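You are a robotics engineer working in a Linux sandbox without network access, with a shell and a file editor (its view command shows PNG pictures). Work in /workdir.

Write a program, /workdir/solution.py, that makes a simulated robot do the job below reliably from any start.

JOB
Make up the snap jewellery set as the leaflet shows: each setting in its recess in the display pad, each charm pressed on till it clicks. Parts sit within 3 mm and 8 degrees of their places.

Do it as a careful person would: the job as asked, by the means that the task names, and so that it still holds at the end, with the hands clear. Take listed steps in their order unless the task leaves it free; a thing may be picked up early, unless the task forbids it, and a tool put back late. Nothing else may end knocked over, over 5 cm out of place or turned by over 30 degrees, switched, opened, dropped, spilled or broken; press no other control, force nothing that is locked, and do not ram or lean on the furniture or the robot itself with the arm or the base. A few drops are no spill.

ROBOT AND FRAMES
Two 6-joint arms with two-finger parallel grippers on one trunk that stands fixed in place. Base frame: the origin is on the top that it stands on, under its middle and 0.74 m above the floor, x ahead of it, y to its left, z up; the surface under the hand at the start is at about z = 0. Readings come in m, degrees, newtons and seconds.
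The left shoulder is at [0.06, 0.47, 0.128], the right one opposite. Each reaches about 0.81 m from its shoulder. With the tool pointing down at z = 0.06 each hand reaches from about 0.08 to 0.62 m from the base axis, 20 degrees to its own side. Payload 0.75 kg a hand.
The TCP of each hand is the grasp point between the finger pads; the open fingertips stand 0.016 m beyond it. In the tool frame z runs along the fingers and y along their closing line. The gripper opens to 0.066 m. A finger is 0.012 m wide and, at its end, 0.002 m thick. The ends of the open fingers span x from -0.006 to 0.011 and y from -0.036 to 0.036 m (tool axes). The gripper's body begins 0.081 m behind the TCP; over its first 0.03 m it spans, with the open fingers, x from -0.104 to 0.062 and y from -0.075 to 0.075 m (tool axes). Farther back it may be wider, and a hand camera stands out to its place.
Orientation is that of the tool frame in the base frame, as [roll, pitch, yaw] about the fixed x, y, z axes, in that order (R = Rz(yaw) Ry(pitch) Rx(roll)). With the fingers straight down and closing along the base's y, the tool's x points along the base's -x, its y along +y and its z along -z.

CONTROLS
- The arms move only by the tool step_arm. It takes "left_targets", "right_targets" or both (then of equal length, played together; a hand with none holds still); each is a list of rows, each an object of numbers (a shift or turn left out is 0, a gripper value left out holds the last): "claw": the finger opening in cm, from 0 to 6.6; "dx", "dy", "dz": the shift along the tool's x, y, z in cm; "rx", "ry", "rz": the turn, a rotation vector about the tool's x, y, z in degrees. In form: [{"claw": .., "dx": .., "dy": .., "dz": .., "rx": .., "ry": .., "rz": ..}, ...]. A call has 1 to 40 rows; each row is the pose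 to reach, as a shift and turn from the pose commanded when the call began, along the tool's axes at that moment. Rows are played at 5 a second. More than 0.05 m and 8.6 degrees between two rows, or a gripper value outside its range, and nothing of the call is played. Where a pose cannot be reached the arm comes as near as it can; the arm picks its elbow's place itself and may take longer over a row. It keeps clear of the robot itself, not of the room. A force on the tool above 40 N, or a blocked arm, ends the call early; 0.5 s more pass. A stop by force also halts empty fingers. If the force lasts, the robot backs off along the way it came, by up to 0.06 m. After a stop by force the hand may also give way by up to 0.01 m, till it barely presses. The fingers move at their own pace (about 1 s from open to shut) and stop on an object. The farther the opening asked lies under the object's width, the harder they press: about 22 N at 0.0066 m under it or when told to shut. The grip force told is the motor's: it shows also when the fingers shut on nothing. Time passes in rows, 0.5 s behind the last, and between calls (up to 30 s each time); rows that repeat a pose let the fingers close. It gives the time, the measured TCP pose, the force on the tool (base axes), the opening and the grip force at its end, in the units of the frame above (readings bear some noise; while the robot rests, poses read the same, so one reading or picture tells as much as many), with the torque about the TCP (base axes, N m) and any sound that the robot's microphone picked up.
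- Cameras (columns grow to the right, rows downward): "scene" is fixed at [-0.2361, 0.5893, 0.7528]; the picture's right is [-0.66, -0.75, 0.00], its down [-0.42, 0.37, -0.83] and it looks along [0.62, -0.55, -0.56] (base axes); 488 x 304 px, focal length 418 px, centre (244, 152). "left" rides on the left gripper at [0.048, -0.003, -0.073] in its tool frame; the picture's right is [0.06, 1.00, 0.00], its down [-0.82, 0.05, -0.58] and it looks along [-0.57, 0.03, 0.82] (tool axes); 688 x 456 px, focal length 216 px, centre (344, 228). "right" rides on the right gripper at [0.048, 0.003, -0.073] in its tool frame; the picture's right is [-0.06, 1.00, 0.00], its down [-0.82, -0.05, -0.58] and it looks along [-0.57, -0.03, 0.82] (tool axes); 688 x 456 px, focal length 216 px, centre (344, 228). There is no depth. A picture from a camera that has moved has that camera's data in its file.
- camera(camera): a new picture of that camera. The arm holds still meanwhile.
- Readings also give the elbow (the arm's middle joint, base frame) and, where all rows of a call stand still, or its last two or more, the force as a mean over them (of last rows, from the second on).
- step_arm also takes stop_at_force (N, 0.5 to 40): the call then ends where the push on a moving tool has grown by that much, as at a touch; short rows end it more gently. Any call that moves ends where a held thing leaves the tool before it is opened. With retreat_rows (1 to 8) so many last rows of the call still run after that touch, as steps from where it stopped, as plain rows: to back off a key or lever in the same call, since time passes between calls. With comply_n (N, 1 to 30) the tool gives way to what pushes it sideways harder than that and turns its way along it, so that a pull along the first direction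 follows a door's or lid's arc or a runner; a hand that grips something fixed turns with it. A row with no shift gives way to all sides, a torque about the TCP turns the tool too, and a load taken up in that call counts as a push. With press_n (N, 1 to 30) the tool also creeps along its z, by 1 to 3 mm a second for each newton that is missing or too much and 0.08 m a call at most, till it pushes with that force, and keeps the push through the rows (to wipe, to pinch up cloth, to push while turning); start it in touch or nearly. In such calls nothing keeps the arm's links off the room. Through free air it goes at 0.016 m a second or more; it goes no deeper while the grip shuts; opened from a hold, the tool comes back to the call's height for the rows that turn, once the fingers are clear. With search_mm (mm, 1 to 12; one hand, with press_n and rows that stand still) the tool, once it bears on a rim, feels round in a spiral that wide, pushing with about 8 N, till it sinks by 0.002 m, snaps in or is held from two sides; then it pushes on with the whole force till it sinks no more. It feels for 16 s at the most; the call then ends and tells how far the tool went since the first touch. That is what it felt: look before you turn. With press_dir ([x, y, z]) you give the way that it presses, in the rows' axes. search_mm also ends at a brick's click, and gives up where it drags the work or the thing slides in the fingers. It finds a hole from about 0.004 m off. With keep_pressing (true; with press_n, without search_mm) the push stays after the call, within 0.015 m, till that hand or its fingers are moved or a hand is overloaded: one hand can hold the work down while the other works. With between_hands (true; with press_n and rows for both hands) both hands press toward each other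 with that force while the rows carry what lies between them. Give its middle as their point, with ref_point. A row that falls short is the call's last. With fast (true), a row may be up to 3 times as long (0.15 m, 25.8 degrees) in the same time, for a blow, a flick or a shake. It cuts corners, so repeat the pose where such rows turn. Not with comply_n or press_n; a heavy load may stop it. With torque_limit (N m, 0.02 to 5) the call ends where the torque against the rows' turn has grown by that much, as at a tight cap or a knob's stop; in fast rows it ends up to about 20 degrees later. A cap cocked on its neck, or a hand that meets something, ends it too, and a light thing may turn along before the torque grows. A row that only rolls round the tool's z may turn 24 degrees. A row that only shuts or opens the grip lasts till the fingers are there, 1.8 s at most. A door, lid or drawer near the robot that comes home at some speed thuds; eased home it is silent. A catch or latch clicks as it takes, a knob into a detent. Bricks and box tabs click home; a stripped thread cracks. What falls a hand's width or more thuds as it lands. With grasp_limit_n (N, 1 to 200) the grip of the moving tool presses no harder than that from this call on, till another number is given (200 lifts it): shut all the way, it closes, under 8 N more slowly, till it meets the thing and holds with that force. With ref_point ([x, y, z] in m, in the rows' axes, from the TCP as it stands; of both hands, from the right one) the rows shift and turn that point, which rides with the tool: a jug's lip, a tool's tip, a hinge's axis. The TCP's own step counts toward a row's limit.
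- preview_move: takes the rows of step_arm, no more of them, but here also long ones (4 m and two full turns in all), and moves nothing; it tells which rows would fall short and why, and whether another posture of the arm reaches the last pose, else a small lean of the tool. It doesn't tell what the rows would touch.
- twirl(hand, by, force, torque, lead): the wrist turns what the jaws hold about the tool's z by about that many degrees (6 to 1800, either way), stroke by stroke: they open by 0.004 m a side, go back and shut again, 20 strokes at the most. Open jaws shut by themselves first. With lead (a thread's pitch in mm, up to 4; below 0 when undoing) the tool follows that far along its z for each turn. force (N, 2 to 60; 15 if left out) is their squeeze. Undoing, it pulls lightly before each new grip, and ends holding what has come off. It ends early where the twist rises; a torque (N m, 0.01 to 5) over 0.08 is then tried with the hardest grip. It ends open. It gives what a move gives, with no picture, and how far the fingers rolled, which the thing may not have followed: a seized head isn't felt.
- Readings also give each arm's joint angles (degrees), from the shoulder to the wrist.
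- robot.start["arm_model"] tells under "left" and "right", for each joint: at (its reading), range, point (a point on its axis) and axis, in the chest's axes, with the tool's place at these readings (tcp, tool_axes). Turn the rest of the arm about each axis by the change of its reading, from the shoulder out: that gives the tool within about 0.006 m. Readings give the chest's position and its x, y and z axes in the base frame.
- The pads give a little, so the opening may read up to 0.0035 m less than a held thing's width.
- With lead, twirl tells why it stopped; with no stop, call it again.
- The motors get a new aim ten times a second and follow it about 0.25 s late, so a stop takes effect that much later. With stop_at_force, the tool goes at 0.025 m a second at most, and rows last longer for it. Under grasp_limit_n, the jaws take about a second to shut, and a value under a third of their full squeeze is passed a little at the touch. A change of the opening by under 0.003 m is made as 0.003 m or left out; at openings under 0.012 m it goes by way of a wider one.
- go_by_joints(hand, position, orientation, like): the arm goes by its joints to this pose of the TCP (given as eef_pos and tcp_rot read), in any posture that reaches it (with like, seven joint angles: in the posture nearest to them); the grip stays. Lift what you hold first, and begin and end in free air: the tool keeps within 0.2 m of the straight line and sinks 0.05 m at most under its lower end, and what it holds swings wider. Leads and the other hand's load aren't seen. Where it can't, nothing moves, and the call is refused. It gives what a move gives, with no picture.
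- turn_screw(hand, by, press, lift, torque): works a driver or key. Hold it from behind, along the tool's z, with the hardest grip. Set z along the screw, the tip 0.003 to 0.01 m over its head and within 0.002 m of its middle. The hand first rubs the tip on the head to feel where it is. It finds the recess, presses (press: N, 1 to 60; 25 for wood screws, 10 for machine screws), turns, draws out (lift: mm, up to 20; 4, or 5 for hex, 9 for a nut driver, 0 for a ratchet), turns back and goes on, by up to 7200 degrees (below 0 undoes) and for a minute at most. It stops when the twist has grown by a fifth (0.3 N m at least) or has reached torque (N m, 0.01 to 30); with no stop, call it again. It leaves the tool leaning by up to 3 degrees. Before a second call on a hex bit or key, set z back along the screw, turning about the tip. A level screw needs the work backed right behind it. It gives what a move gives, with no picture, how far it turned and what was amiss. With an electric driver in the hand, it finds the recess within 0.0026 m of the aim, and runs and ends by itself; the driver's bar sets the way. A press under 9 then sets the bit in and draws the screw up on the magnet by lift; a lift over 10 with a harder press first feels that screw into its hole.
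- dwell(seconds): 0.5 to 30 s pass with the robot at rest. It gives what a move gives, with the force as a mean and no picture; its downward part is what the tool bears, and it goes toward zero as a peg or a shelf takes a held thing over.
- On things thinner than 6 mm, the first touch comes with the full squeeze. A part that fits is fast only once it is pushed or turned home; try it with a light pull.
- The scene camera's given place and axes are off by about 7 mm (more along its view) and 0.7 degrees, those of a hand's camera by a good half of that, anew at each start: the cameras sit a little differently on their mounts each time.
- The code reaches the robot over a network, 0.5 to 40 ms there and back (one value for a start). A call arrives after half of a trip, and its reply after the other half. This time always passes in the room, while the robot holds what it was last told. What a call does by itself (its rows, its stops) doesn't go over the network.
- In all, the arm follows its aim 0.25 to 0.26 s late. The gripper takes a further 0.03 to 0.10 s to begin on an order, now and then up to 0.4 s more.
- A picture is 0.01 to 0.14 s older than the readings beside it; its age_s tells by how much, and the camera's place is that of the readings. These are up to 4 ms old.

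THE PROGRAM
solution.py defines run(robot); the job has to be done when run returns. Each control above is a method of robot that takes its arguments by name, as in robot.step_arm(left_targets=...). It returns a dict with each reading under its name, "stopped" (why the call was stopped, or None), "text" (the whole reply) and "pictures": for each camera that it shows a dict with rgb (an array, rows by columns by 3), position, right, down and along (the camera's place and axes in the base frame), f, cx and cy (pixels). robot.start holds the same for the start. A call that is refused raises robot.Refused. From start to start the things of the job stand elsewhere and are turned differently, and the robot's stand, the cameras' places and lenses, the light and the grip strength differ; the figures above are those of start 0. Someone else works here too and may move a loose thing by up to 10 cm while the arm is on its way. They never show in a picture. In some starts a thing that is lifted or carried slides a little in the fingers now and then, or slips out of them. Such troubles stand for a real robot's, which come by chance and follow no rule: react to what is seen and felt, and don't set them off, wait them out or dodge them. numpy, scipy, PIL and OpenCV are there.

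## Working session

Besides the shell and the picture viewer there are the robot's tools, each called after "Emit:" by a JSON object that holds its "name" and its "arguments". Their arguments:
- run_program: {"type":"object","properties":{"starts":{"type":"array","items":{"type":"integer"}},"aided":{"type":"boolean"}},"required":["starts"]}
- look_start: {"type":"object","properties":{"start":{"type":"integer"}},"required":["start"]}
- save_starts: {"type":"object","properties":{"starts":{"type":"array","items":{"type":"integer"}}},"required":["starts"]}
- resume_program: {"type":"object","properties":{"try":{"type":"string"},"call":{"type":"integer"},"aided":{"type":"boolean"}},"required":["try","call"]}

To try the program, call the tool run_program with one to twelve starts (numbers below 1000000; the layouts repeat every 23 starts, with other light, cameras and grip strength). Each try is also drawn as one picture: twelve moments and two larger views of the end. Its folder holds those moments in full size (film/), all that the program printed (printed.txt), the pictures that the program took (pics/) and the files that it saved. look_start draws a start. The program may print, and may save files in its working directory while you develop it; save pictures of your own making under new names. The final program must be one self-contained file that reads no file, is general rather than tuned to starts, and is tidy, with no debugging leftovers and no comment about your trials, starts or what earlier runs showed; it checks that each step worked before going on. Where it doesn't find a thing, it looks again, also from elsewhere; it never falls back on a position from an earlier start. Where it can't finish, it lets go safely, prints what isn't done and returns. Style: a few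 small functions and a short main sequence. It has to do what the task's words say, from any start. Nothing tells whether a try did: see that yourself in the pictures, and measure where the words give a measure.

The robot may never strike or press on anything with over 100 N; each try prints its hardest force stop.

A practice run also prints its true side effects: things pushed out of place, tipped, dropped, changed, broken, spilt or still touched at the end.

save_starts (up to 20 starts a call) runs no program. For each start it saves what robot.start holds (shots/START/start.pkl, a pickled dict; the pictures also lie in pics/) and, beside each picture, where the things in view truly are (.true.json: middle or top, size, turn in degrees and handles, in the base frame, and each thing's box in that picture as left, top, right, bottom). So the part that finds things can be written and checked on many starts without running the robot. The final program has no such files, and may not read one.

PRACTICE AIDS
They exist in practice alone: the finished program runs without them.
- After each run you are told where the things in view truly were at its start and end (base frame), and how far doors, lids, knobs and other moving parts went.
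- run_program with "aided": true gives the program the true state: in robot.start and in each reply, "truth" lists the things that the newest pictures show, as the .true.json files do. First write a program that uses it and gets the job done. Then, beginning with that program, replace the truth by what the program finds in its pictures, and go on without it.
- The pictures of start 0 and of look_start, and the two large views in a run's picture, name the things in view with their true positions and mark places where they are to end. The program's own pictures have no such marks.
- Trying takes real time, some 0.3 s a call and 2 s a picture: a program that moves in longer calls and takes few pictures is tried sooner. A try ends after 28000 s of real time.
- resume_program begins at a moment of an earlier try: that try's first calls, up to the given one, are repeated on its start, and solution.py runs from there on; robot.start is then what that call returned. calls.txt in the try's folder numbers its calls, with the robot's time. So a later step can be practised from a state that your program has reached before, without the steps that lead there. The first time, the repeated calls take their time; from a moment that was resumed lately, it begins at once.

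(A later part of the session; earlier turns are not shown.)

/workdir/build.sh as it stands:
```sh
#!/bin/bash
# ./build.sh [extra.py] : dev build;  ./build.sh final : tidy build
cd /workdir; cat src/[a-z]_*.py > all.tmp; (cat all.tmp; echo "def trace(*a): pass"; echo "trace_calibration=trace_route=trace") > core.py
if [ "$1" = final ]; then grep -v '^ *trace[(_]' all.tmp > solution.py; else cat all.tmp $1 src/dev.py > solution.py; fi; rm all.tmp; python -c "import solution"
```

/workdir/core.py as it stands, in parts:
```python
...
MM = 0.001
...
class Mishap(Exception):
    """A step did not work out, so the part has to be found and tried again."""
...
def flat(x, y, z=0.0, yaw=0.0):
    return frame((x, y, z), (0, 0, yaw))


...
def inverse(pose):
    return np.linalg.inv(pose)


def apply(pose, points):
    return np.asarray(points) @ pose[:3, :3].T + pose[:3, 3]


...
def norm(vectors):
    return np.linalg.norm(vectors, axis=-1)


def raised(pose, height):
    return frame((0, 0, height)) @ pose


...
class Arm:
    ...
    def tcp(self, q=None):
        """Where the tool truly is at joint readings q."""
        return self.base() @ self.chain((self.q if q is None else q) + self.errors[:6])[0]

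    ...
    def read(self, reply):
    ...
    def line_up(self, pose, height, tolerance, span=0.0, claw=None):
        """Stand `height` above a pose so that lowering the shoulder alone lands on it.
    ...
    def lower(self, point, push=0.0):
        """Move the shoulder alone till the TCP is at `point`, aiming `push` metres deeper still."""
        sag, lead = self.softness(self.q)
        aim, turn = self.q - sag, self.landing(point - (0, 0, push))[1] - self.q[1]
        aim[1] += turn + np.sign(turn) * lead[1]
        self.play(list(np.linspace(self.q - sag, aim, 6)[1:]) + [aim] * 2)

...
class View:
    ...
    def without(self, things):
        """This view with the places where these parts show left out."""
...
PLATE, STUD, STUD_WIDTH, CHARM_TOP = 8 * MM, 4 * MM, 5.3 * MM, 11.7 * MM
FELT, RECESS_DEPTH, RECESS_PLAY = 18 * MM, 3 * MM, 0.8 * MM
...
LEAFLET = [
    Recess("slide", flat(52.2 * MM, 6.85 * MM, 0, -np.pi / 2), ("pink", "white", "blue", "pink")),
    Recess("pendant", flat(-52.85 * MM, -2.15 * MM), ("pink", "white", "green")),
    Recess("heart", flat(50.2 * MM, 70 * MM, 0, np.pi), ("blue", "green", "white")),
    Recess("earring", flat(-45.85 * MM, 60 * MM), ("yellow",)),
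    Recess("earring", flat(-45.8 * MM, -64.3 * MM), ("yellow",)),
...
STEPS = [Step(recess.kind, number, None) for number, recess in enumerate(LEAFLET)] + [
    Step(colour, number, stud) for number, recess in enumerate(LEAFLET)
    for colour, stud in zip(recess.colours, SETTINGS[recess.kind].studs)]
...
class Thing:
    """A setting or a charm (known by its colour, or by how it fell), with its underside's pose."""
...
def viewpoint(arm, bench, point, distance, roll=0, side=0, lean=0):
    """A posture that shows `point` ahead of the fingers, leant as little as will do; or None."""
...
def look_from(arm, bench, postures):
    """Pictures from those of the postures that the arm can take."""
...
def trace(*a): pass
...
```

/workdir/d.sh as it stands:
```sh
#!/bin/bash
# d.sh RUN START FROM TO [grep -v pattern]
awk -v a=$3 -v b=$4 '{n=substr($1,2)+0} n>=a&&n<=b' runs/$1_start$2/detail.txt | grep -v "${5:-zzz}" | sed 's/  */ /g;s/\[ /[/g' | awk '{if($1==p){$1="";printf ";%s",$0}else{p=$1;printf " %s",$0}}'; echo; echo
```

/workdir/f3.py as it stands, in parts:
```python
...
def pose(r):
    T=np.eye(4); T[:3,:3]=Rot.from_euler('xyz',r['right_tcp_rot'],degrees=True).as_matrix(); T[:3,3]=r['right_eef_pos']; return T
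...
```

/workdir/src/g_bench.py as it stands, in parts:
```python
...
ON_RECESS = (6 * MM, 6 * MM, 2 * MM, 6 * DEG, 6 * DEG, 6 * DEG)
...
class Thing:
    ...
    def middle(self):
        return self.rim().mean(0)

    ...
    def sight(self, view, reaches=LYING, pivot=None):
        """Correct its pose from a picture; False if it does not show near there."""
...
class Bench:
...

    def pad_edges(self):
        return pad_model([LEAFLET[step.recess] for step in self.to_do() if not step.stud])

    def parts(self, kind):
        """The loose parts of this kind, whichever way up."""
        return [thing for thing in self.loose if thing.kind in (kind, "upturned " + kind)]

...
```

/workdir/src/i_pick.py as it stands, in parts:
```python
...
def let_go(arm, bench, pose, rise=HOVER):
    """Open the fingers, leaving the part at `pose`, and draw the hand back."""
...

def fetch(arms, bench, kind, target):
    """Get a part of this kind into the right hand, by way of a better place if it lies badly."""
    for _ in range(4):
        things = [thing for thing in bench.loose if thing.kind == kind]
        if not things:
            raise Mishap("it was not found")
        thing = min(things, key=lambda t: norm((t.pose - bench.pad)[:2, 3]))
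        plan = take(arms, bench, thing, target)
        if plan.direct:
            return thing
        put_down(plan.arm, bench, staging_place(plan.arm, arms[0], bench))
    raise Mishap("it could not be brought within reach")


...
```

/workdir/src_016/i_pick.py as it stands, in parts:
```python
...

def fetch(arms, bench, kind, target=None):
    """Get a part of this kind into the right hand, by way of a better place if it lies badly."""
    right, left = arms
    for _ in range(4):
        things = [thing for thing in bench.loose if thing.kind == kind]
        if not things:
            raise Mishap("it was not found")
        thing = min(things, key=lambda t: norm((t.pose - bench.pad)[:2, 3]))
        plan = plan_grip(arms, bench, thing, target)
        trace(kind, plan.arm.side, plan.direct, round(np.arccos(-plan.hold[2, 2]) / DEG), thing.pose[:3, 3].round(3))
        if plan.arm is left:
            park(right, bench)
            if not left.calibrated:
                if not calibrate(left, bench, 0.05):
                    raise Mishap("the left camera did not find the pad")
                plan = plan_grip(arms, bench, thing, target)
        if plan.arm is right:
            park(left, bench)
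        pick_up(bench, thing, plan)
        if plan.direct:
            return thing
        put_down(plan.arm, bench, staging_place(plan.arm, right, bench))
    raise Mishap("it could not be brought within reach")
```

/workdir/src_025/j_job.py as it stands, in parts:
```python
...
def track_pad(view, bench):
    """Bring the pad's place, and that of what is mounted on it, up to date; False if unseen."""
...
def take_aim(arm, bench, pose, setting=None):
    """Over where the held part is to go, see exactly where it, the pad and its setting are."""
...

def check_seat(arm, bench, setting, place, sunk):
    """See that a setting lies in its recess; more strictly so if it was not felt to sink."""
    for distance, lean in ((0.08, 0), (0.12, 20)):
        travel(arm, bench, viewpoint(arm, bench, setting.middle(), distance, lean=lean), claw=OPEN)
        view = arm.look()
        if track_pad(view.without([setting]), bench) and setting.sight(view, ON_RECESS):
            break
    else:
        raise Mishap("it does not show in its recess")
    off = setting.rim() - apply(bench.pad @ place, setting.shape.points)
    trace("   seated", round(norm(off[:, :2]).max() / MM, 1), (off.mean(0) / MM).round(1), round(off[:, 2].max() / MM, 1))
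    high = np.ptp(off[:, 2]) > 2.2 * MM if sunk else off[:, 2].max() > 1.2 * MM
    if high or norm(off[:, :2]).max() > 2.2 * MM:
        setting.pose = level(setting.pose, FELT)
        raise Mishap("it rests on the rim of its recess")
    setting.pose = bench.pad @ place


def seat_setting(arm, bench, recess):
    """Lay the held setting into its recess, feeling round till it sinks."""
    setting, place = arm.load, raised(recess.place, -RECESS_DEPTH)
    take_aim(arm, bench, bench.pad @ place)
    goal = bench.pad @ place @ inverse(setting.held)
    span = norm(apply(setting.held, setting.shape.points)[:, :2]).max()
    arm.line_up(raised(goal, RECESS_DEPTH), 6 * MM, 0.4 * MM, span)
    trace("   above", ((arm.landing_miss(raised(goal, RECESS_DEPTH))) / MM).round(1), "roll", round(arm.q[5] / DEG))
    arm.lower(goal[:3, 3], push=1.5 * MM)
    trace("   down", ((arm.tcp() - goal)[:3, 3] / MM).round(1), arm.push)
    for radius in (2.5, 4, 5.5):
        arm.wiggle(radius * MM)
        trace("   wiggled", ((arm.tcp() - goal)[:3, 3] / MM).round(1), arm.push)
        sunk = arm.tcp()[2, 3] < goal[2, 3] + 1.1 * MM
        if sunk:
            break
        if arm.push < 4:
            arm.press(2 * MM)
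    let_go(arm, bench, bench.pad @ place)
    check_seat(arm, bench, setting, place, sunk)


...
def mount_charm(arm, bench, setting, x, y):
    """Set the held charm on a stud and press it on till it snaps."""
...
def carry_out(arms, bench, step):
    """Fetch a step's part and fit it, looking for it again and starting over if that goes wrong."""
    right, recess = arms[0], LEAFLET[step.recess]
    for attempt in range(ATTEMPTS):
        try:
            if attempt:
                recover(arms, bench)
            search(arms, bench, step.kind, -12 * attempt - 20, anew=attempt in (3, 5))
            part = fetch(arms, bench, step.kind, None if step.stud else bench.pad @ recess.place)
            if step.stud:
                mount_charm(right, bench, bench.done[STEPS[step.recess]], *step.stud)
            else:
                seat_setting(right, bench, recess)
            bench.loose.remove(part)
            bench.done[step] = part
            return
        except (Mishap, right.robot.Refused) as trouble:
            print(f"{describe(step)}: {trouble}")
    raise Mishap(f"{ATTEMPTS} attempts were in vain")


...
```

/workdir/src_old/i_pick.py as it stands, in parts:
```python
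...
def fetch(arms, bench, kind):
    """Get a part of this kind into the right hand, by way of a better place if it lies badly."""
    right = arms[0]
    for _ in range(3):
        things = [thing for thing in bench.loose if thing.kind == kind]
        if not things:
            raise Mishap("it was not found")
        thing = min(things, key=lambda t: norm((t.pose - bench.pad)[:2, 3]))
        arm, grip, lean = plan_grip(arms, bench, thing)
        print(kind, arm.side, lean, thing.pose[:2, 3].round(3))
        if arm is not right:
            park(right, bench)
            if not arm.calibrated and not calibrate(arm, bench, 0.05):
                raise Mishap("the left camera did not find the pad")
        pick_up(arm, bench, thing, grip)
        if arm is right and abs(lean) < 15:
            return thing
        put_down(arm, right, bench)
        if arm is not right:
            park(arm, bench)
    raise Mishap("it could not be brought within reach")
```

View /workdir/v/a.png

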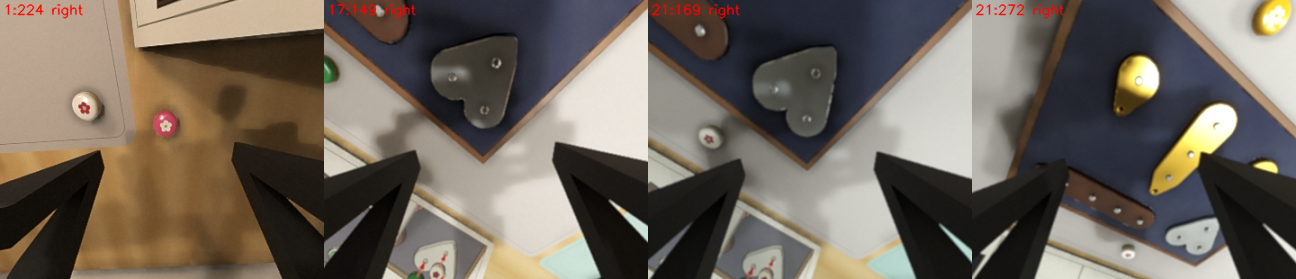

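```bash
cd /workdir && cp -r src src_029 && python - <<'EOF'
import re
p='src/j_job.py'; s=open(p).read()
a=s.index('def check_seat'); b=s.index('def seat_setting')
s=s[:a]+'''def lies_seated(arm, bench, setting, recess):
    """Whether a setting lies down in its recess; its height is told by looks from two sides."""
    top, sights = setting.shape.points + (0, 0, PLATE), []
    for side, lean in ((28, 0), (-28, 0), (0, 32), (0, -12)):
        q = viewpoint(arm, bench, setting.middle(), 0.09, side=side, lean=lean)
        for view in look_from(arm, bench, [q] if len(sights) < 2 else []):
            if track_pad(view.without([setting]), bench) and setting.sight(view, ON_RECESS):
                to_seat = inverse(bench.seat(recess))
                rim = apply(to_seat @ setting.pose, top)
                ray = apply(to_seat, view.pose[:3, 3]) - rim
                ray /= ray[:, 2:]
                sights.append((rim - top - ray * (rim - top)[:, 2:], ray))
                trace("   side", side, lean, (sights[-1][0].mean(0) / MM).round(1), ray.mean(0).round(2))
    if len(sights) < 2:
        return False
    (shift, ray), (other_shift, other_ray) = sights
    height = ((shift - other_shift) * (other_ray - ray)).sum(1) / norm(other_ray - ray) ** 2
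    aside = norm((shift + ray * height[:, None])[:, :2])
    trace("   seated", setting.kind, *(round(v / MM, 1) for v in (aside.max(), height.mean(), height.max())))
    return height.mean() < 1.1 * MM and aside.max() < 2.4 * MM


'''+s[b:]
s=s.replace('''    setting, place = arm.load, raised(recess.place, -RECESS_DEPTH)
    take_aim(arm, bench, bench.pad @ place)
    goal = bench.pad @ place @ inverse(setting.held)
''','''    setting = arm.load
    take_aim(arm, bench, bench.seat(recess))
    goal = bench.seat(recess) @ inverse(setting.held)
''')
s=s.replace('''        sunk = arm.tcp()[2, 3] < goal[2, 3] + 1.1 * MM
        if sunk:
''','''        if arm.tcp()[2, 3] < goal[2, 3] + 1.1 * MM:
''')
s=s.replace('''    let_go(arm, bench, bench.pad @ place)
    check_seat(arm, bench, setting, place, sunk)
''','''    let_go(arm, bench, bench.seat(recess))
    if not lies_seated(arm, bench, setting, recess):
        raise Mishap("it does not show seated")


def place_setting(arms, bench, recess):
    """Get a setting into its recess, unless one turns out to lie there; returns it."""
    for setting in bench.parts(recess.kind):
        miss = setting.rim() - apply(bench.seat(recess), setting.shape.points)
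        if norm(miss[:, :2]).max() < 4 * MM and lies_seated(arms[0], bench, setting, recess):
            break
    else:
        setting = fetch(arms, bench, recess.kind, bench.pad @ recess.place)
        seat_setting(arms[0], bench, recess)
    setting.pose = bench.seat(recess)
    return setting
''')
s=s.replace('''            part = fetch(arms, bench, step.kind, None if step.stud else bench.pad @ recess.place)
            if step.stud:
                mount_charm(right, bench, bench.done[STEPS[step.recess]], *step.stud)
            else:
                seat_setting(right, bench, recess)
''','''            if step.stud:
                part = fetch(arms, bench, step.kind)
                mount_charm(right, bench, bench.done[STEPS[step.recess]], *step.stud)
            else:
                part = place_setting(arms, bench, LEAFLET[step.recess])
''')
s=s.replace("    right, recess = arms[0], LEAFLET[step.recess]\n    for attempt","    right = arms[0]\n    for attempt")
open(p,'w').write(s)
p='src/i_pick.py'; s=open(p).read()
s=s.replace("def fetch(arms, bench, kind, target):","def fetch(arms, bench, kind, target=None):")
open(p,'w').write(s)
p='src/g_bench.py'; s=open(p).read()
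s=s.replace('''    def pad_edges(self):''','''    def seat(self, recess):
        """The pose of a setting that lies in this recess."""
        return self.pad @ raised(recess.place, -RECESS_DEPTH)

    def pad_edges(self):''')
open(p,'w').write(s)
EOF
sed -n '/^def place_setting/,/^def roomiest/p' src/j_job.py
```

```text
def place_setting(arms, bench, recess):
    """Get a setting into its recess, unless one turns out to lie there; returns it."""
    for setting in bench.parts(recess.kind):
        miss = setting.rim() - apply(bench.seat(recess), setting.shape.points)
        if norm(miss[:, :2]).max() < 4 * MM and lies_seated(arms[0], bench, setting, recess):
            break
    else:
        setting = fetch(arms, bench, recess.kind, bench.pad @ recess.place)
        seat_setting(arms[0], bench, recess)
    setting.pose = bench.seat(recess)
    return setting


def roomiest(arm, bench, setting, seat, held, width):
```

```bash
cd /workdir && python - <<'EOF'
p='src/j_job.py'; s=open(p).read()
a=s.index('def lies_seated'); b=s.index('def seat_setting')
s=s[:a]+'''def lies_seated(arm, bench, recess):
    """Whether a setting lies down in this recess; its height is told by looks from two sides."""
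    sights = []
    for side, lean in ((28, 0), (-28, 0), (0, 32), (0, -12)):
        setting = Thing(recess.kind, bench.seat(recess))
        q = viewpoint(arm, bench, setting.middle(), 0.09, side=side, lean=lean)
        for view in look_from(arm, bench, [q] if len(sights) < 2 else []):
            if track_pad(view.without([setting]), bench) and setting.sight(view, ON_RECESS):
                to_seat, top = inverse(bench.seat(recess)), setting.shape.points + (0, 0, PLATE)
                rim = apply(to_seat @ setting.pose, top)
                ray = apply(to_seat, view.pose[:3, 3]) - rim
                ray /= ray[:, 2:]
                sights.append((rim - top - ray * (rim - top)[:, 2:], ray))
                trace("   side", side, lean, (sights[-1][0].mean(0) / MM).round(1), ray.mean(0).round(2))
    if len(sights) < 2:
        return False
    (shift, ray), (other_shift, other_ray) = sights
    height = ((shift - other_shift) * (other_ray - ray)).sum(1) / norm(other_ray - ray) ** 2
    aside = norm((shift + ray * height[:, None])[:, :2])
    trace("   seated", recess.kind, *(round(v / MM, 1) for v in (aside.max(), height.mean(), height.max())))
    return abs(height.mean()) < 1.1 * MM and aside.max() < 2.4 * MM


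'''+s[b:]
s=s.replace("if not lies_seated(arm, bench, setting, recess):","if not lies_seated(arm, bench, recess):")
a=s.index('def place_setting'); b=s.index('def roomiest')
s=s[:a]+'''def place_setting(arms, bench, recess):
    """Get a setting into its recess, unless one turns out to lie in it already; returns it."""
    for setting in bench.loose:
        there = norm((setting.pose - bench.seat(recess))[:2, 3]) < 5 * MM
        if there and setting.kind == recess.kind and lies_seated(arms[0], bench, recess):
            break
    else:
        setting = fetch(arms, bench, recess.kind, bench.pad @ recess.place)
        seat_setting(arms[0], bench, recess)
    setting.pose = bench.seat(recess)
    return setting


'''+s[b:]
open(p,'w').write(s)
EOF
cat > exp_seat.py <<'EOF'


# settings only; some are first put down beside their recess
_carry_out=carry_out; RNG=np.random.default_rng(); TRIED=set()
def carry_out(arms,bench,step):
    if step.stud: raise Mishap('STOP')
    _carry_out(arms,bench,step)
def describe(step): return step.kind[0]+str(step.recess)
_seat=seat_setting
def seat_setting(arm,bench,recess):
    if id(recess) in TRIED or RNG.random()<0.55: 
        TRIED.add(id(recess)); return _seat(arm,bench,recess)
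    TRIED.add(id(recess)); setting=arm.load
    take_aim(arm,bench,bench.seat(recess)); a=RNG.uniform(0,7); r=RNG.uniform(1,2.2)*MM
    goal=flat(r*np.cos(a),r*np.sin(a))@bench.seat(recess)@inverse(setting.held)
    arm.line_up(raised(goal,RECESS_DEPTH),6*MM,0.6*MM); arm.lower(goal[:3,3],push=0)
    let_go(arm,bench,bench.seat(recess))
    if not lies_seated(arm,bench,recess): raise Mishap('misplaced')
_ls=lies_seated
def lies_seated(arm,bench,recess):
    ok=_ls(arm,bench,recess); T=[l for l in CUR[0].log if l[0]=='camera'][-1][2].get('truth',[])
    m=Thing(recess.kind,bench.seat(recess)).middle(); T=[t for t in T if t['name'].split()[0] in('hair','long','heart','drop')]
    t=min(T,key=lambda t:norm(np.subtract(t['centre'],m)),default=None)
    trace('   TRUTH',recess.kind,ok,t and t['centre'][2],t and t['tilt']); return ok
EOF
./build.sh exp_seat.py
```

```text
(no output)
```

Emit:
{"name": "run_program", "arguments": {"starts": [17,21,6,8,16,4,11,32,45,59], "aided": true}}

```text
start 17: the program ran to its end; ended at 458 s after 271 calls; force stops 0; side effects: none; picture: runs/030_start17/film.png
truly, at the start (base frame, m): hair slide middle [0.495, -0.002, 0.006], turned -86.0 degrees; long pendant middle [0.414, 0.023, 0.006], turned -36.0 degrees; heart brooch middle [0.113, 0.048, 0.006], turned 150.0 degrees; drop earring middle [0.116, -0.072, 0.006], turned 0.0 degrees; drop earring middle [0.205, 0.014, 0.006], turned -75.0 degrees; pink snap charm middle [0.39, -0.431, 0.006], turned 85.0 degrees; white snap charm middle [0.496, -0.322, 0.006], turned 165.0 degrees; blue snap charm middle [0.147, -0.271, 0.006], turned 109.0 degrees; pink snap charm middle [0.194, -0.554, 0.006], turned -120.0 degrees; green snap charm middle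 [0.22, -0.054, 0.006], turned 112.0 degrees; white snap charm middle [0.18, -0.446, 0.006], turned -134.0 degrees; pink snap charm middle [0.512, -0.444, 0.006], turned 26.0 degrees; blue snap charm middle [0.279, -0.424, 0.006], turned 135.0 degrees; green snap charm middle [0.489, -0.203, 0.006], turned 66.0 degrees; white snap charm middle [0.432, -0.567, 0.006], turned -15.0 degrees; yellow snap charm middle [0.355, -0.4, 0.006], turned -90.0 degrees
truly, at the end (base frame, m): hair slide middle [0.42, -0.233, 0.021], turned -90.0 degrees; long pendant middle [0.346, -0.197, 0.021], turned -90.0 degrees; heart brooch middle [0.403, -0.125, 0.021], turned -90.0 degrees; drop earring middle [0.328, -0.259, 0.022], turned -93.0 degrees; drop earring middle [0.328, -0.136, 0.021], turned -90.0 degrees; pink snap charm middle [0.39, -0.431, 0.006], turned 85.0 degrees; white snap charm middle [0.496, -0.322, 0.006], turned 165.0 degrees; blue snap charm middle [0.147, -0.271, 0.006], turned 109.0 degrees; pink snap charm middle [0.194, -0.554, 0.006], turned -120.0 degrees; green snap charm middle [0.22, -0.054, 0.006], turned 112.0 degrees; white snap charm middle [0.18, -0.446, 0.006], turned -134.0 degrees; pink snap charm middle [0.512, -0.444, 0.006], turned 26.0 degrees; blue snap charm middle [0.279, -0.424, 0.006], turned 135.0 degrees; green snap charm middle [0.489, -0.203, 0.006], turned 66.0 degrees; white snap charm middle [0.432, -0.567, 0.006], turned -15.0 degrees; yellow snap charm middle [0.355, -0.4, 0.006], turned -90.0 degrees
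57 s0: the fingers did not close on it
212 e3: misplaced
231 e3: the fingers did not close on it
270 Giving up: STOP
271 Not done: p0; w0; b0; p0; p1; w1; g1; b2; g2; w2; y3; y4
real 762 cpu 85 calls 350

start 21: the program ran to its end; ended at 422 s after 233 calls; force stops 0; side effects: none; picture: runs/030_start21/film.png
truly, at the start (base frame, m): hair slide middle [0.495, 0.055, 0.006], turned -87.0 degrees; long pendant middle [0.398, 0.065, 0.006], turned -95.0 degrees; heart brooch middle [0.401, -0.007, 0.006], turned 68.0 degrees; drop earring middle [0.308, 0.061, 0.006], turned 136.0 degrees; drop earring middle [0.277, -0.006, 0.006], turned 87.0 degrees; pink snap charm middle [0.236, -0.31, 0.006], turned -23.0 degrees; white snap charm middle [0.495, -0.151, 0.006], turned -56.0 degrees; blue snap charm middle [0.305, -0.414, 0.006], turned 43.0 degrees; green snap charm middle [0.155, -0.346, 0.006], turned 115.0 degrees; white snap charm middle [0.237, -0.13, 0.006], turned 96.0 degrees; blue snap charm middle [0.433, -0.436, 0.006], turned -155.0 degrees; green snap charm middle [0.469, -0.395, 0.006], turned 19.0 degrees; white snap charm middle [0.128, -0.301, 0.006], turned -95.0 degrees; yellow snap charm middle [0.258, -0.204, 0.006], turned -69.0 degrees; yellow snap charm middle [0.182, -0.283, 0.006], turned 18.0 degrees; moulding base plate middle [0.375, 0.374, 0.033], turned -90.0 degrees
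truly, at the end (base frame, m): hair slide middle [0.427, -0.226, 0.021], turned -90.0 degrees; long pendant middle [0.352, -0.19, 0.021], turned -90.0 degrees; heart brooch middle [0.411, -0.117, 0.021], turned -90.0 degrees; drop earring middle [0.335, -0.252, 0.022], turned -90.0 degrees; drop earring middle [0.335, -0.127, 0.021], turned -89.0 degrees; pink snap charm middle [0.236, -0.31, 0.006], turned -23.0 degrees; white snap charm middle [0.495, -0.151, 0.006], turned -56.0 degrees; blue snap charm middle [0.305, -0.414, 0.006], turned 43.0 degrees; green snap charm middle [0.155, -0.346, 0.006], turned 115.0 degrees; white snap charm middle [0.237, -0.13, 0.006], turned 96.0 degrees; blue snap charm middle [0.433, -0.436, 0.006], turned -155.0 degrees; green snap charm middle [0.469, -0.395, 0.006], turned 19.0 degrees; white snap charm middle [0.128, -0.301, 0.006], turned -95.0 degrees; yellow snap charm middle [0.258, -0.204, 0.006], turned -69.0 degrees; yellow snap charm middle [0.182, -0.283, 0.006], turned 18.0 degrees; moulding base plate middle [0.375, 0.374, 0.033], turned -90.0 degrees
232 Giving up: STOP
233 Not done: p0; w0; b0; p0; p1; w1; g1; b2; g2; w2; y3; y4
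real 715 cpu 73 calls 297

start 6: the program ran to its end; ended at 344 s after 204 calls; force stops 0; side effects: none; picture: runs/030_start6/film.png
truly, at the start (base frame, m): hair slide middle [0.472, 0.029, 0.006], turned -66.0 degrees; long pendant middle [0.26, 0.021, 0.006], turned -2.0 degrees; heart brooch middle [0.355, 0.025, 0.006], turned 26.0 degrees; drop earring middle [0.186, -0.227, 0.006], turned 56.0 degrees; drop earring middle [0.215, -0.31, 0.006], turned -70.0 degrees; pink snap charm middle [0.249, -0.139, 0.006], turned -17.0 degrees; white snap charm middle [0.398, -0.346, 0.006], turned 153.0 degrees; blue snap charm middle [0.455, -0.569, 0.006], turned 36.0 degrees; pink snap charm middle [0.42, -0.407, 0.006], turned -30.0 degrees; green snap charm middle [0.088, -0.311, 0.006], turned -96.0 degrees; white snap charm middle [0.59, -0.479, 0.006], turned -42.0 degrees; blue snap charm middle [0.499, -0.165, 0.006], turned 166.0 degrees; white snap charm middle [0.317, -0.4, 0.006], turned -180.0 degrees; yellow snap charm middle [0.373, -0.448, 0.006], turned 52.0 degrees; moulding base plate middle [0.375, 0.374, 0.033], turned -90.0 degrees; mould box leaflet middle [0.639, 0.374, 0.133], turned -90.0 degrees
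truly, at the end (base frame, m): hair slide middle [0.427, -0.225, 0.021], turned -90.0 degrees; long pendant middle [0.352, -0.19, 0.021], turned -91.0 degrees; heart brooch middle [0.411, -0.118, 0.021], turned -90.0 degrees; drop earring middle [0.336, -0.128, 0.021], turned -89.0 degrees; drop earring middle [0.336, -0.252, 0.021], turned -88.0 degrees; pink snap charm middle [0.249, -0.139, 0.006], turned -17.0 degrees; white snap charm middle [0.398, -0.346, 0.006], turned 153.0 degrees; blue snap charm middle [0.455, -0.569, 0.006], turned 36.0 degrees; pink snap charm middle [0.42, -0.407, 0.006], turned -30.0 degrees; green snap charm middle [0.088, -0.311, 0.006], turned -96.0 degrees; white snap charm middle [0.59, -0.479, 0.006], turned -42.0 degrees; pink snap charm middle [0.483, -0.356, 0.006], turned 68.0 degrees; blue snap charm middle [0.499, -0.165, 0.006], turned 166.0 degrees; green snap charm middle [0.505, -0.268, 0.006], turned 132.0 degrees; white snap charm middle [0.317, -0.4, 0.006], turned -180.0 degrees; yellow snap charm middle [0.503, -0.306, 0.006], turned -175.0 degrees
203 Giving up: STOP
204 Not done: p0; w0; b0; p0; p1; w1; g1; b2; g2; w2; y3; y4
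real 617 cpu 71 calls 265

start 8: the program ran to its end; ended at 345 s after 196 calls; force stops 0; side effects: none; picture: runs/030_start8/film.png
truly, at the start (base frame, m): hair slide middle [0.434, 0.065, 0.006], turned 175.0 degrees; long pendant middle [0.331, -0.004, 0.006], turned -89.0 degrees; heart brooch middle [0.26, -0.072, 0.006], turned -22.0 degrees; drop earring middle [0.079, -0.043, 0.006], turned 38.0 degrees; drop earring middle [0.104, -0.211, 0.006], turned -148.0 degrees; pink snap charm middle [0.13, -0.356, 0.006], turned 80.0 degrees; white snap charm middle [0.396, -0.212, 0.006], turned 55.0 degrees; blue snap charm middle [0.313, -0.483, 0.006], turned -154.0 degrees; pink snap charm middle [-0.022, -0.31, 0.006], turned 45.0 degrees; green snap charm middle [0.292, -0.387, 0.006], turned 163.0 degrees; white snap charm middle [0.353, -0.38, 0.006], turned 93.0 degrees; pink snap charm middle [0.207, -0.481, 0.006], turned 15.0 degrees; blue snap charm middle [0.337, -0.533, 0.006], turned 119.0 degrees; green snap charm middle [0.533, -0.541, 0.006], turned -165.0 degrees; white snap charm middle [0.395, -0.549, 0.006], turned 50.0 degrees; yellow snap charm middle [0.383, -0.42, 0.006], turned 164.0 degrees
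truly, at the end (base frame, m): hair slide middle [0.326, -0.276, 0.021], turned -90.0 degrees; long pendant middle [0.251, -0.241, 0.021], turned -90.0 degrees; heart brooch middle [0.31, -0.169, 0.021], turned -90.0 degrees; drop earring middle [0.234, -0.303, 0.021], turned -88.0 degrees; drop earring middle [0.234, -0.179, 0.021], turned -89.0 degrees; pink snap charm middle [0.13, -0.356, 0.006], turned 80.0 degrees; white snap charm middle [0.396, -0.212, 0.006], turned 55.0 degrees; blue snap charm middle [0.313, -0.483, 0.006], turned -154.0 degrees; pink snap charm middle [-0.022, -0.31, 0.006], turned 45.0 degrees; green snap charm middle [0.292, -0.387, 0.006], turned 163.0 degrees; white snap charm middle [0.353, -0.38, 0.006], turned 93.0 degrees; pink snap charm middle [0.207, -0.481, 0.006], turned 15.0 degrees; blue snap charm middle [0.337, -0.533, 0.006], turned 119.0 degrees; green snap charm middle [0.533, -0.541, 0.006], turned -165.0 degrees; white snap charm middle [0.395, -0.549, 0.006], turned 50.0 degrees; yellow snap charm middle [0.383, -0.42, 0.006], turned 164.0 degrees
195 Giving up: STOP
196 Not done: p0; w0; b0; p0; p1; w1; g1; b2; g2; w2; y3; y4
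real 620 cpu 69 calls 255

start 16: the program ran to its end; ended at 461 s after 267 calls; force stops 0; side effects: none; picture: runs/030_start16/film.png
truly, at the start (base frame, m): hair slide middle [0.502, 0.016, 0.006], turned 81.0 degrees; long pendant middle [0.29, 0.025, 0.006], turned -73.0 degrees; heart brooch middle [0.417, 0.007, 0.006], turned 179.0 degrees; drop earring middle [0.183, -0.088, 0.006], turned 74.0 degrees; drop earring middle [0.536, 0.124, 0.006], turned 43.0 degrees; pink snap charm middle [0.508, -0.113, 0.006], turned 118.0 degrees; white snap charm middle [0.24, -0.203, 0.006], turned 160.0 degrees; blue snap charm middle [0.184, -0.378, 0.006], turned -86.0 degrees; green snap charm middle [0.496, -0.375, 0.006], turned 149.0 degrees; white snap charm middle [0.28, -0.347, 0.006], turned -39.0 degrees; pink snap charm middle [0.356, -0.544, 0.006], turned -84.0 degrees; blue snap charm middle [0.209, -0.142, 0.006], turned -89.0 degrees; green snap charm middle [0.342, -0.496, 0.006], turned 54.0 degrees; white snap charm middle [0.337, -0.347, 0.006], turned 125.0 degrees; yellow snap charm middle [0.44, -0.358, 0.006], turned 39.0 degrees; yellow snap charm middle [0.419, -0.403, 0.006], turned -51.0 degrees
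truly, at the end (base frame, m): hair slide middle [0.427, -0.226, 0.021], turned -90.0 degrees; long pendant middle [0.352, -0.19, 0.021], turned -91.0 degrees; heart brooch middle [0.411, -0.118, 0.021], turned -90.0 degrees; drop earring middle [0.335, -0.129, 0.021], turned -89.0 degrees; drop earring middle [0.336, -0.253, 0.021], turned -90.0 degrees; pink snap charm middle [0.508, -0.113, 0.006], turned 118.0 degrees; white snap charm middle [0.24, -0.203, 0.006], turned 160.0 degrees; blue snap charm middle [0.184, -0.378, 0.006], turned -86.0 degrees; pink snap charm middle [0.41, -0.471, 0.006], turned 55.0 degrees; green snap charm middle [0.496, -0.375, 0.006], turned 149.0 degrees; white snap charm middle [0.28, -0.347, 0.006], turned -39.0 degrees; pink snap charm middle [0.356, -0.544, 0.006], turned -84.0 degrees; blue snap charm middle [0.209, -0.142, 0.006], turned -89.0 degrees; green snap charm middle [0.342, -0.496, 0.006], turned 54.0 degrees; white snap charm middle [0.337, -0.347, 0.006], turned 125.0 degrees; yellow snap charm middle [0.44, -0.358, 0.006], turned 39.0 degrees
61 s0: the fingers did not close on it
109 s0: misplaced
266 Giving up: STOP
267 Not done: p0; w0; b0; p0; p1; w1; g1; b2; g2; w2; y3; y4
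real 721 cpu 83 calls 342

start 4: the program ran to its end; ended at 461 s after 259 calls; force stops 0; side effects: none; picture: runs/030_start4/film.png
truly, at the start (base frame, m): hair slide middle [0.404, 0.003, 0.006], turned 95.0 degrees; long pendant middle [0.223, -0.009, 0.006], turned 26.0 degrees; heart brooch middle [0.317, 0.024, 0.006], turned 95.0 degrees; drop earring middle [0.056, -0.195, 0.006], turned 89.0 degrees; drop earring middle [0.185, -0.402, 0.006], turned 104.0 degrees; pink snap charm middle [0.119, -0.099, 0.006], turned 75.0 degrees; white snap charm middle [0.107, -0.306, 0.006], turned 79.0 degrees; blue snap charm middle [0.122, -0.213, 0.006], turned -123.0 degrees; pink snap charm middle [0.279, -0.476, 0.006], turned 69.0 degrees; green snap charm middle [0.36, -0.393, 0.006], turned -94.0 degrees; white snap charm middle [0.231, -0.34, 0.006], turned -88.0 degrees; pink snap charm middle [0.395, -0.293, 0.006], turned -70.0 degrees; blue snap charm middle [0.42, -0.223, 0.006], turned -5.0 degrees; green snap charm middle [0.176, -0.45, 0.006], turned 0.0 degrees; white snap charm middle [0.283, -0.371, 0.006], turned -97.0 degrees; yellow snap charm middle [0.374, -0.351, 0.006], turned 10.0 degrees
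truly, at the end (base frame, m): hair slide middle [0.328, -0.226, 0.021], turned -90.0 degrees; long pendant middle [0.223, -0.009, 0.006], turned 26.0 degrees; heart brooch middle [0.317, 0.024, 0.006], turned 95.0 degrees; drop earring middle [0.056, -0.195, 0.006], turned 89.0 degrees; drop earring middle [0.185, -0.402, 0.006], turned 104.0 degrees; pink snap charm middle [0.119, -0.099, 0.006], turned 75.0 degrees; white snap charm middle [0.107, -0.306, 0.006], turned 79.0 degrees; blue snap charm middle [0.122, -0.213, 0.006], turned -123.0 degrees; pink snap charm middle [0.279, -0.476, 0.006], turned 69.0 degrees; green snap charm middle [0.36, -0.393, 0.006], turned -94.0 degrees; white snap charm middle [0.231, -0.34, 0.006], turned -88.0 degrees; pink snap charm middle [0.395, -0.293, 0.006], turned -70.0 degrees; blue snap charm middle [0.42, -0.223, 0.006], turned -5.0 degrees; green snap charm middle [0.176, -0.45, 0.006], turned 0.0 degrees; white snap charm middle [0.283, -0.371, 0.006], turned -97.0 degrees; yellow snap charm middle [0.374, -0.351, 0.006], turned 10.0 degrees
73 s0: it does not show seated
91 s0: the fingers did not close on it
112 s0: the fingers did not close on it
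163 s0: the fingers did not close on it
184 s0: the fingers did not close on it
233 s0: the fingers did not close on it
254 s0: stopped in row 3 (right hand): the held thing left the tool
254 Giving up: 7 attempts were in vain
259 Not done: s0; p1; h2; e3; e4; p0; w0; b0; p0; p1; w1; g1; b2; g2; w2; y3; y4
real 803 cpu 139 calls 360

start 11: the program ran to its end; ended at 375 s after 221 calls; force stops 0; side effects: none; picture: runs/030_start11/film.png
truly, at the start (base frame, m): hair slide middle [0.444, -0.089, 0.006], turned -86.0 degrees; long pendant middle [0.333, 0.01, 0.006], turned -80.0 degrees; heart brooch middle [0.314, -0.072, 0.006], turned -80.0 degrees; drop earring middle [0.081, -0.021, 0.006], turned 92.0 degrees; drop earring middle [0.131, -0.131, 0.006], turned 20.0 degrees; pink snap charm middle [0.167, -0.308, 0.006], turned 26.0 degrees; white snap charm middle [0.426, -0.437, 0.006], turned 93.0 degrees; blue snap charm middle [0.157, -0.25, 0.006], turned -13.0 degrees; pink snap charm middle [0.284, -0.614, 0.006], turned 3.0 degrees; green snap charm middle [0.132, -0.195, 0.006], turned 87.0 degrees; white snap charm middle [0.456, -0.278, 0.006], turned -165.0 degrees; pink snap charm middle [0.285, -0.448, 0.006], turned -107.0 degrees; blue snap charm middle [0.209, -0.267, 0.006], turned 161.0 degrees; green snap charm middle [0.207, -0.164, 0.006], turned -147.0 degrees; white snap charm middle [0.579, -0.509, 0.006], turned 19.0 degrees; yellow snap charm middle [0.124, -0.357, 0.006], turned -37.0 degrees
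truly, at the end (base frame, m): hair slide middle [0.377, -0.275, 0.021], turned -91.0 degrees; long pendant middle [0.302, -0.24, 0.021], turned -90.0 degrees; heart brooch middle [0.362, -0.167, 0.021], turned -90.0 degrees; drop earring middle [0.285, -0.301, 0.021], turned -90.0 degrees; drop earring middle [0.286, -0.178, 0.021], turned -90.0 degrees; white snap charm middle [0.426, -0.437, 0.006], turned 93.0 degrees; blue snap charm middle [0.157, -0.25, 0.006], turned -13.0 degrees; pink snap charm middle [0.284, -0.614, 0.006], turned 3.0 degrees; green snap charm middle [0.132, -0.195, 0.006], turned 87.0 degrees; white snap charm middle [0.456, -0.278, 0.006], turned -165.0 degrees; pink snap charm middle [0.285, -0.448, 0.006], turned -107.0 degrees; green snap charm middle [0.207, -0.164, 0.006], turned -147.0 degrees; white snap charm middle [0.579, -0.509, 0.006], turned 19.0 degrees; yellow snap charm middle [0.124, -0.357, 0.006], turned -37.0 degrees; yellow snap charm middle [0.451, -0.216, 0.006], turned -171.0 degrees; mould box leaflet middle [0.589, 0.324, 0.133], turned -90.0 degrees
117 e3: it is no longer there
145 e3: misplaced
220 Giving up: STOP
221 Not done: p0; w0; b0; p0; p1; w1; g1; b2; g2; w2; y3; y4
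real 663 cpu 72 calls 291

start 32: the program ran to its end; ended at 330 s after 192 calls; force stops 0; side effects: none; picture: runs/030_start32/film.png
truly, at the start (base frame, m): hair slide middle [0.46, 0.035, 0.006], turned -134.0 degrees; long pendant middle [0.296, -0.002, 0.006], turned -32.0 degrees; heart brooch middle [0.201, -0.248, 0.006], turned -153.0 degrees; drop earring middle [0.127, 0.047, 0.006], turned -156.0 degrees; drop earring middle [0.496, -0.182, 0.006], turned -10.0 degrees; pink snap charm middle [0.359, -0.45, 0.006], turned -109.0 degrees; white snap charm middle [0.223, -0.166, 0.006], turned 94.0 degrees; blue snap charm middle [0.42, -0.465, 0.006], turned -40.0 degrees; pink snap charm middle [0.208, -0.471, 0.006], turned 48.0 degrees; green snap charm middle [0.268, -0.381, 0.006], turned -26.0 degrees; white snap charm middle [0.404, -0.512, 0.006], turned 143.0 degrees; pink snap charm middle [0.376, -0.333, 0.006], turned -8.0 degrees; blue snap charm middle [0.492, -0.481, 0.006], turned -170.0 degrees; green snap charm middle [0.267, -0.579, 0.006], turned 54.0 degrees; white snap charm middle [0.294, -0.52, 0.006], turned -116.0 degrees; yellow snap charm middle [0.187, -0.34, 0.006], turned 116.0 degrees
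truly, at the end (base frame, m): hair slide middle [0.426, -0.225, 0.021], turned -90.0 degrees; long pendant middle [0.353, -0.19, 0.021], turned -90.0 degrees; heart brooch middle [0.411, -0.118, 0.021], turned -90.0 degrees; drop earring middle [0.336, -0.251, 0.021], turned -91.0 degrees; drop earring middle [0.336, -0.127, 0.021], turned -91.0 degrees; pink snap charm middle [0.359, -0.45, 0.006], turned -109.0 degrees; white snap charm middle [0.223, -0.166, 0.006], turned 94.0 degrees; blue snap charm middle [0.42, -0.465, 0.006], turned -40.0 degrees; pink snap charm middle [0.208, -0.471, 0.006], turned 48.0 degrees; green snap charm middle [0.268, -0.381, 0.006], turned -26.0 degrees; white snap charm middle [0.404, -0.512, 0.006], turned 143.0 degrees; pink snap charm middle [0.376, -0.333, 0.006], turned -8.0 degrees; blue snap charm middle [0.492, -0.481, 0.006], turned -170.0 degrees; green snap charm middle [0.267, -0.579, 0.006], turned 54.0 degrees; white snap charm middle [0.294, -0.52, 0.006], turned -116.0 degrees; yellow snap charm middle [0.187, -0.34, 0.006], turned 116.0 degrees
191 Giving up: STOP
192 Not done: p0; w0; b0; p0; p1; w1; g1; b2; g2; w2; y3; y4
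real 572 cpu 57 calls 243

start 45: the program ran to its end; ended at 313 s after 185 calls; force stops 0; side effects: none; picture: runs/030_start45/film.png
truly, at the start (base frame, m): hair slide middle [0.468, 0.012, 0.006], turned -108.0 degrees; long pendant middle [0.186, 0.038, 0.006], turned -112.0 degrees; heart brooch middle [0.208, -0.073, 0.006], turned -40.0 degrees; drop earring middle [0.297, 0.044, 0.006], turned -176.0 degrees; drop earring middle [0.497, -0.165, 0.006], turned -162.0 degrees; pink snap charm middle [0.518, -0.403, 0.006], turned 92.0 degrees; white snap charm middle [0.49, -0.306, 0.006], turned -37.0 degrees; blue snap charm middle [0.373, -0.445, 0.006], turned -34.0 degrees; pink snap charm middle [0.265, -0.379, 0.006], turned -95.0 degrees; green snap charm middle [0.495, -0.25, 0.006], turned 125.0 degrees; white snap charm middle [0.306, -0.031, 0.006], turned -109.0 degrees; pink snap charm middle [0.32, -0.363, 0.006], turned 102.0 degrees; blue snap charm middle [0.498, -0.113, 0.006], turned -101.0 degrees; white snap charm middle [0.188, -0.364, 0.006], turned -35.0 degrees; yellow snap charm middle [0.368, -0.392, 0.006], turned 96.0 degrees; yellow snap charm middle [0.573, -0.433, 0.006], turned -5.0 degrees
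truly, at the end (base frame, m): hair slide middle [0.427, -0.226, 0.021], turned -90.0 degrees; long pendant middle [0.353, -0.19, 0.022], turned -90.0 degrees; heart brooch middle [0.411, -0.117, 0.021], turned -91.0 degrees; drop earring middle [0.336, -0.252, 0.021], turned -89.0 degrees; drop earring middle [0.336, -0.128, 0.021], turned -90.0 degrees; pink snap charm middle [0.518, -0.403, 0.006], turned 92.0 degrees; white snap charm middle [0.49, -0.306, 0.006], turned -37.0 degrees; blue snap charm middle [0.373, -0.445, 0.006], turned -34.0 degrees; pink snap charm middle [0.265, -0.379, 0.006], turned -95.0 degrees; green snap charm middle [0.495, -0.25, 0.006], turned 125.0 degrees; white snap charm middle [0.306, -0.031, 0.006], turned -109.0 degrees; pink snap charm middle [0.32, -0.363, 0.006], turned 102.0 degrees; blue snap charm middle [0.498, -0.113, 0.006], turned -101.0 degrees; green snap charm middle [0.482, -0.516, 0.006], turned 139.0 degrees; white snap charm middle [0.188, -0.364, 0.006], turned -35.0 degrees; yellow snap charm middle [0.368, -0.392, 0.006], turned 96.0 degrees
184 Giving up: STOP
185 Not done: p0; w0; b0; p0; p1; w1; g1; b2; g2; w2; y3; y4
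real 546 cpu 60 calls 236

start 59: the program ran to its end; ended at 392 s after 228 calls; force stops 0; side effects: none; picture: runs/030_start59/film.png
truly, at the start (base frame, m): hair slide middle [0.498, 0.037, 0.006], turned -104.0 degrees; long pendant middle [0.384, 0.062, 0.006], turned -93.0 degrees; heart brooch middle [0.352, -0.012, 0.006], turned 176.0 degrees; drop earring middle [0.191, -0.196, 0.006], turned -164.0 degrees; drop earring middle [0.233, -0.133, 0.006], turned 35.0 degrees; pink snap charm middle [0.338, -0.331, 0.006], turned 95.0 degrees; white snap charm middle [0.158, -0.139, 0.006], turned 113.0 degrees; blue snap charm middle [0.16, -0.381, 0.006], turned 96.0 degrees; pink snap charm middle [0.363, -0.446, 0.006], turned 41.0 degrees; green snap charm middle [0.5, -0.289, 0.006], turned -23.0 degrees; white snap charm middle [0.412, -0.451, 0.006], turned -108.0 degrees; pink snap charm middle [0.391, -0.387, 0.006], turned -172.0 degrees; blue snap charm middle [0.474, -0.382, 0.006], turned -117.0 degrees; green snap charm middle [0.112, -0.172, 0.006], turned 65.0 degrees; white snap charm middle [0.239, -0.313, 0.006], turned -70.0 degrees; yellow snap charm middle [0.129, -0.214, 0.006], turned -142.0 degrees
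truly, at the end (base frame, m): hair slide middle [0.428, -0.226, 0.021], turned -90.0 degrees; long pendant middle [0.352, -0.19, 0.021], turned -90.0 degrees; heart brooch middle [0.411, -0.117, 0.021], turned -91.0 degrees; drop earring middle [0.336, -0.252, 0.022], turned -90.0 degrees; drop earring middle [0.335, -0.129, 0.021], turned -91.0 degrees; pink snap charm middle [0.338, -0.331, 0.006], turned 95.0 degrees; white snap charm middle [0.158, -0.139, 0.006], turned 113.0 degrees; blue snap charm middle [0.16, -0.381, 0.006], turned 96.0 degrees; pink snap charm middle [0.363, -0.446, 0.006], turned 41.0 degrees; green snap charm middle [0.5, -0.289, 0.006], turned -23.0 degrees; white snap charm middle [0.412, -0.451, 0.006], turned -108.0 degrees; pink snap charm middle [0.391, -0.387, 0.006], turned -172.0 degrees; blue snap charm middle [0.474, -0.382, 0.006], turned -117.0 degrees; green snap charm middle [0.112, -0.172, 0.006], turned 65.0 degrees; white snap charm middle [0.239, -0.313, 0.006], turned -70.0 degrees; yellow snap charm middle [0.129, -0.214, 0.006], turned -142.0 degrees
227 Giving up: STOP
228 Not done: p0; w0; b0; p0; p1; w1; g1; b2; g2; w2; y3; y4
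real 694 cpu 72 calls 292
```

```bash
cd /workdir; for d in runs/030_*; do echo -n "${d##*start}: "; awk '/ side /{s=s" "$3"/"$4} /seated [a-z]/{v=$4","$5","$6} /TRUTH/{printf "%s %s(%s)[%s] z%s t%s | ", $1, substr($3,1,2), s==" 28/0 -28/0"?"":s, v, $5*1000, $6; if($4=="False")printf "NO | "; s="";v=""}' $d/detail.txt; echo; done; ./d.sh 030 4 55 115 "land\|confirm\|odd" | head -c 3500
```

```text
11: [68] sl()[1.0,0.6,1.9] z22 t2 | [88] pe()[1.0,-0.6,-0.2] z21 t0 | [115] he()[1.7,-0.8,-0.3] z21 t0 | [145] ea()[4.0,1.3,3.0] z23 t9 | NO | [157] ea()[4.0,1.4,3.0] z23 t9 | NO | [195] ea()[0.9,-0.4,-0.2] z21 t0 | [220] ea()[1.3,-0.8,-0.6] z21 t0 | 
16: [109] sl()[1.4,-1.2,-0.9] z21 t0 | NO | [121] sl()[1.4,-1.0,-0.6] z21 t0 | [148] pe()[0.9,-0.7,-0.6] z21 t0 | [186] he()[0.9,-0.7,-0.6] z21 t0 | [206] ea()[0.9,-0.9,-0.8] z21 t0 | [266] ea()[0.7,-0.9,-0.7] z21 t0 | 
17: [129] sl()[0.8,-0.0,0.5] z22 t1 | [159] pe()[1.3,-0.8,-0.4] z21 t0 | [187] he()[0.9,-0.7,-0.6] z21 t0 | [212] ea()[2.3,1.1,2.2] z23 t8 | NO | [224] ea()[2.1,1.4,2.6] z23 t8 | NO | [246] ea()[0.7,-0.6,-0.3] z21 t0 | [270] ea()[1.5,0.5,1.3] z22 t3 | 
21: [111] sl()[0.7,-0.4,-0.0] z21 t0 | [152] pe()[1.4,-0.2,0.1] z21 t0 | [181] he()[1.7,-0.8,-0.3] z21 t0 | [206] ea()[1.4,-0.5,-0.1] z21 t0 | [232] ea()[0.9,0.5,1.2] z22 t3 | 
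32: [84] sl()[0.7,-0.7,-0.3] z21 t0 | [107] pe()[0.7,-0.7,-0.3] z21 t0 | [135] he()[1.0,-0.7,-0.6] z21 t0 | [160] ea()[1.2,-0.4,-0.1] z21 t0 | [191] ea()[1.0,-0.8,-0.4] z21 t0 | 
4: [73] sl()[1.0,-1.2,-0.9] z21 t0 | NO | [85] sl()[0.9,-1.2,-0.8] z21 t0 | NO | [106] sl()[1.2,-1.2,-1.0] z21 t0 | NO | [155] sl()[1.1,-1.1,-0.9] z21 t0 | NO | [178] sl()[1.1,-1.1,-0.8] z21 t0 | NO | [227] sl()[0.9,-1.1,-0.8] z21 t0 | NO | [248] sl()[1.2,-1.2,-0.8] z21 t0 | NO | 
45: [75] sl()[0.9,-1.1,-0.9] z21 t0 | [101] pe()[1.2,0.4,1.6] z22 t1 | [133] he()[1.7,-1.1,-0.6] z21 t0 | [163] ea()[0.4,-0.6,-0.4] z21 t0 | [184] ea()[0.8,-1.0,-0.8] z21 t0 | 
59: [98] sl()[0.9,-0.7,-0.4] z21 t0 | [153] pe()[1.0,-0.7,-0.4] z21 t0 | [180] he()[1.5,-0.8,-0.3] z21 t0 | [208] ea()[0.8,-0.8,-0.6] z21 t0 | [227] ea()[0.5,0.1,0.5] z22 t4 | 
6: [102] sl()[1.0,0.1,1.1] z22 t3 | [134] pe()[1.0,-0.7,-0.5] z21 t0 | [159] he()[0.8,-0.6,-0.4] z21 t0 | [182] ea()[0.7,-1.0,-0.9] z21 t0 | [203] ea()[1.0,-1.0,-0.9] z21 t0 | 
8: [101] sl()[1.0,-1.0,-0.6] z21 t0 | [127] pe()[0.9,-1.0,-0.8] z21 t0 | [148] he()[1.0,-0.7,-0.3] z21 t0 | [172] ea()[0.9,-0.8,-0.8] z21 t0 | [195] ea()[1.2,-1.0,-0.8] z21 t0 | 
 [57] fit 1.55 1.61 0.9; grip -1.1 [-0.4 -0.1 0.1] [60] fit 1.57 1.52 0.9; held [-0. -0. 0.1] [0. 0.2 -0. ]; pad 184 0.75 [-0.1 0.3] [64] above [0.4 0. -0. ] roll 136 [65] down [0. 0.2 0.3] 4.2 [66] wiggled [0.1 0.6 0. ] 3.4 [71] pad 299 0.93 [-0.2 -0.1]; fit 1.54 1.39 1.0; side 28 0 [0.7 0.2 0. ] [0.47 0.27 1. ] [73] pad 170 0.91 [0.3 -0.1]; fit 1.21 1.59 1.0; side -28 0 [-0.3 -0.7 0. ] [-0.35 -0.48 1. ]; seated slide 1.0 -1.2 -0.9; TRUTH slide False 0.021 0; !!! s0: it does not show seated [75] leaflet 0.56 [0.432 -0.158] 0.0 [81] fit 1.54 1.42 0.98; fit 1.23 1.44 1.0; fit 1.22 1.47 1.0; found slide [0.313 -0.156 0.018]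 0.88; found pink [0.381 -0.267 0. ] 0.56; found yellow [0.381 -0.126 0. ] 0.42; found blue [0.405 -0.197 0. ] 0.39 [83] pad 294 0.92 [-0.1 0.3]; fit 1.54 1.37 0.99; side 28 0 [0.6 0.2 0. ] [0.46 0.28 1. ] [85] pad 167 0.87 [-0.1 -0.5]; fit 1.21 1.63 1.0; side -28 0 [-0.4 -0.7 0. ] [-0.36 -0.48 1. ]; seated slide 0.9 -1.2 -0.8; TRUTH slide False 0.021 0; slide right False 0 27 [0.313 -0.156 0.018] [87] fit 1.37 1.26 1.0 [91] !!! s0: the fingers did not close on it [96] leaflet 0.56 [0.432 -0.155] -0.7 [102] fit 1.35 1.36 1.0; fit 1.22 1.54 1.0; fit 1.78 1.13 1.0; found slide [0.314 -0.157 0.018] 0.91; found yellow [0.361 -0.326 0. ] 0.57; found pink [0.381 -0.267 0. ] 0.55; found yellow [0.381 -0.126 0. ] 0.41; found blue [0.405 -0.197 0. ] 0.4 [104] pad 292 0.91 [0.1 0.4]; fit 1.54 1.37 0.98; side 28 0 [1. 0.9 0. ] [0.46 0.27 1. ] [106] pad 179 0.94 [0.1 -0.3]; fit 1.18 1.58 1.0; side -28 0 [-0. -0. 0.] [-0.36 -0.48 1. ]; seated slide 1.2 -1.2 -1.0; TRUTH slide False 0.021 0; slide right False 0 27 [0.314 -0.157 0.018] [108] fit 1.24 1.14 1.0 [112] !!! s0: the fingers did not close on it
```

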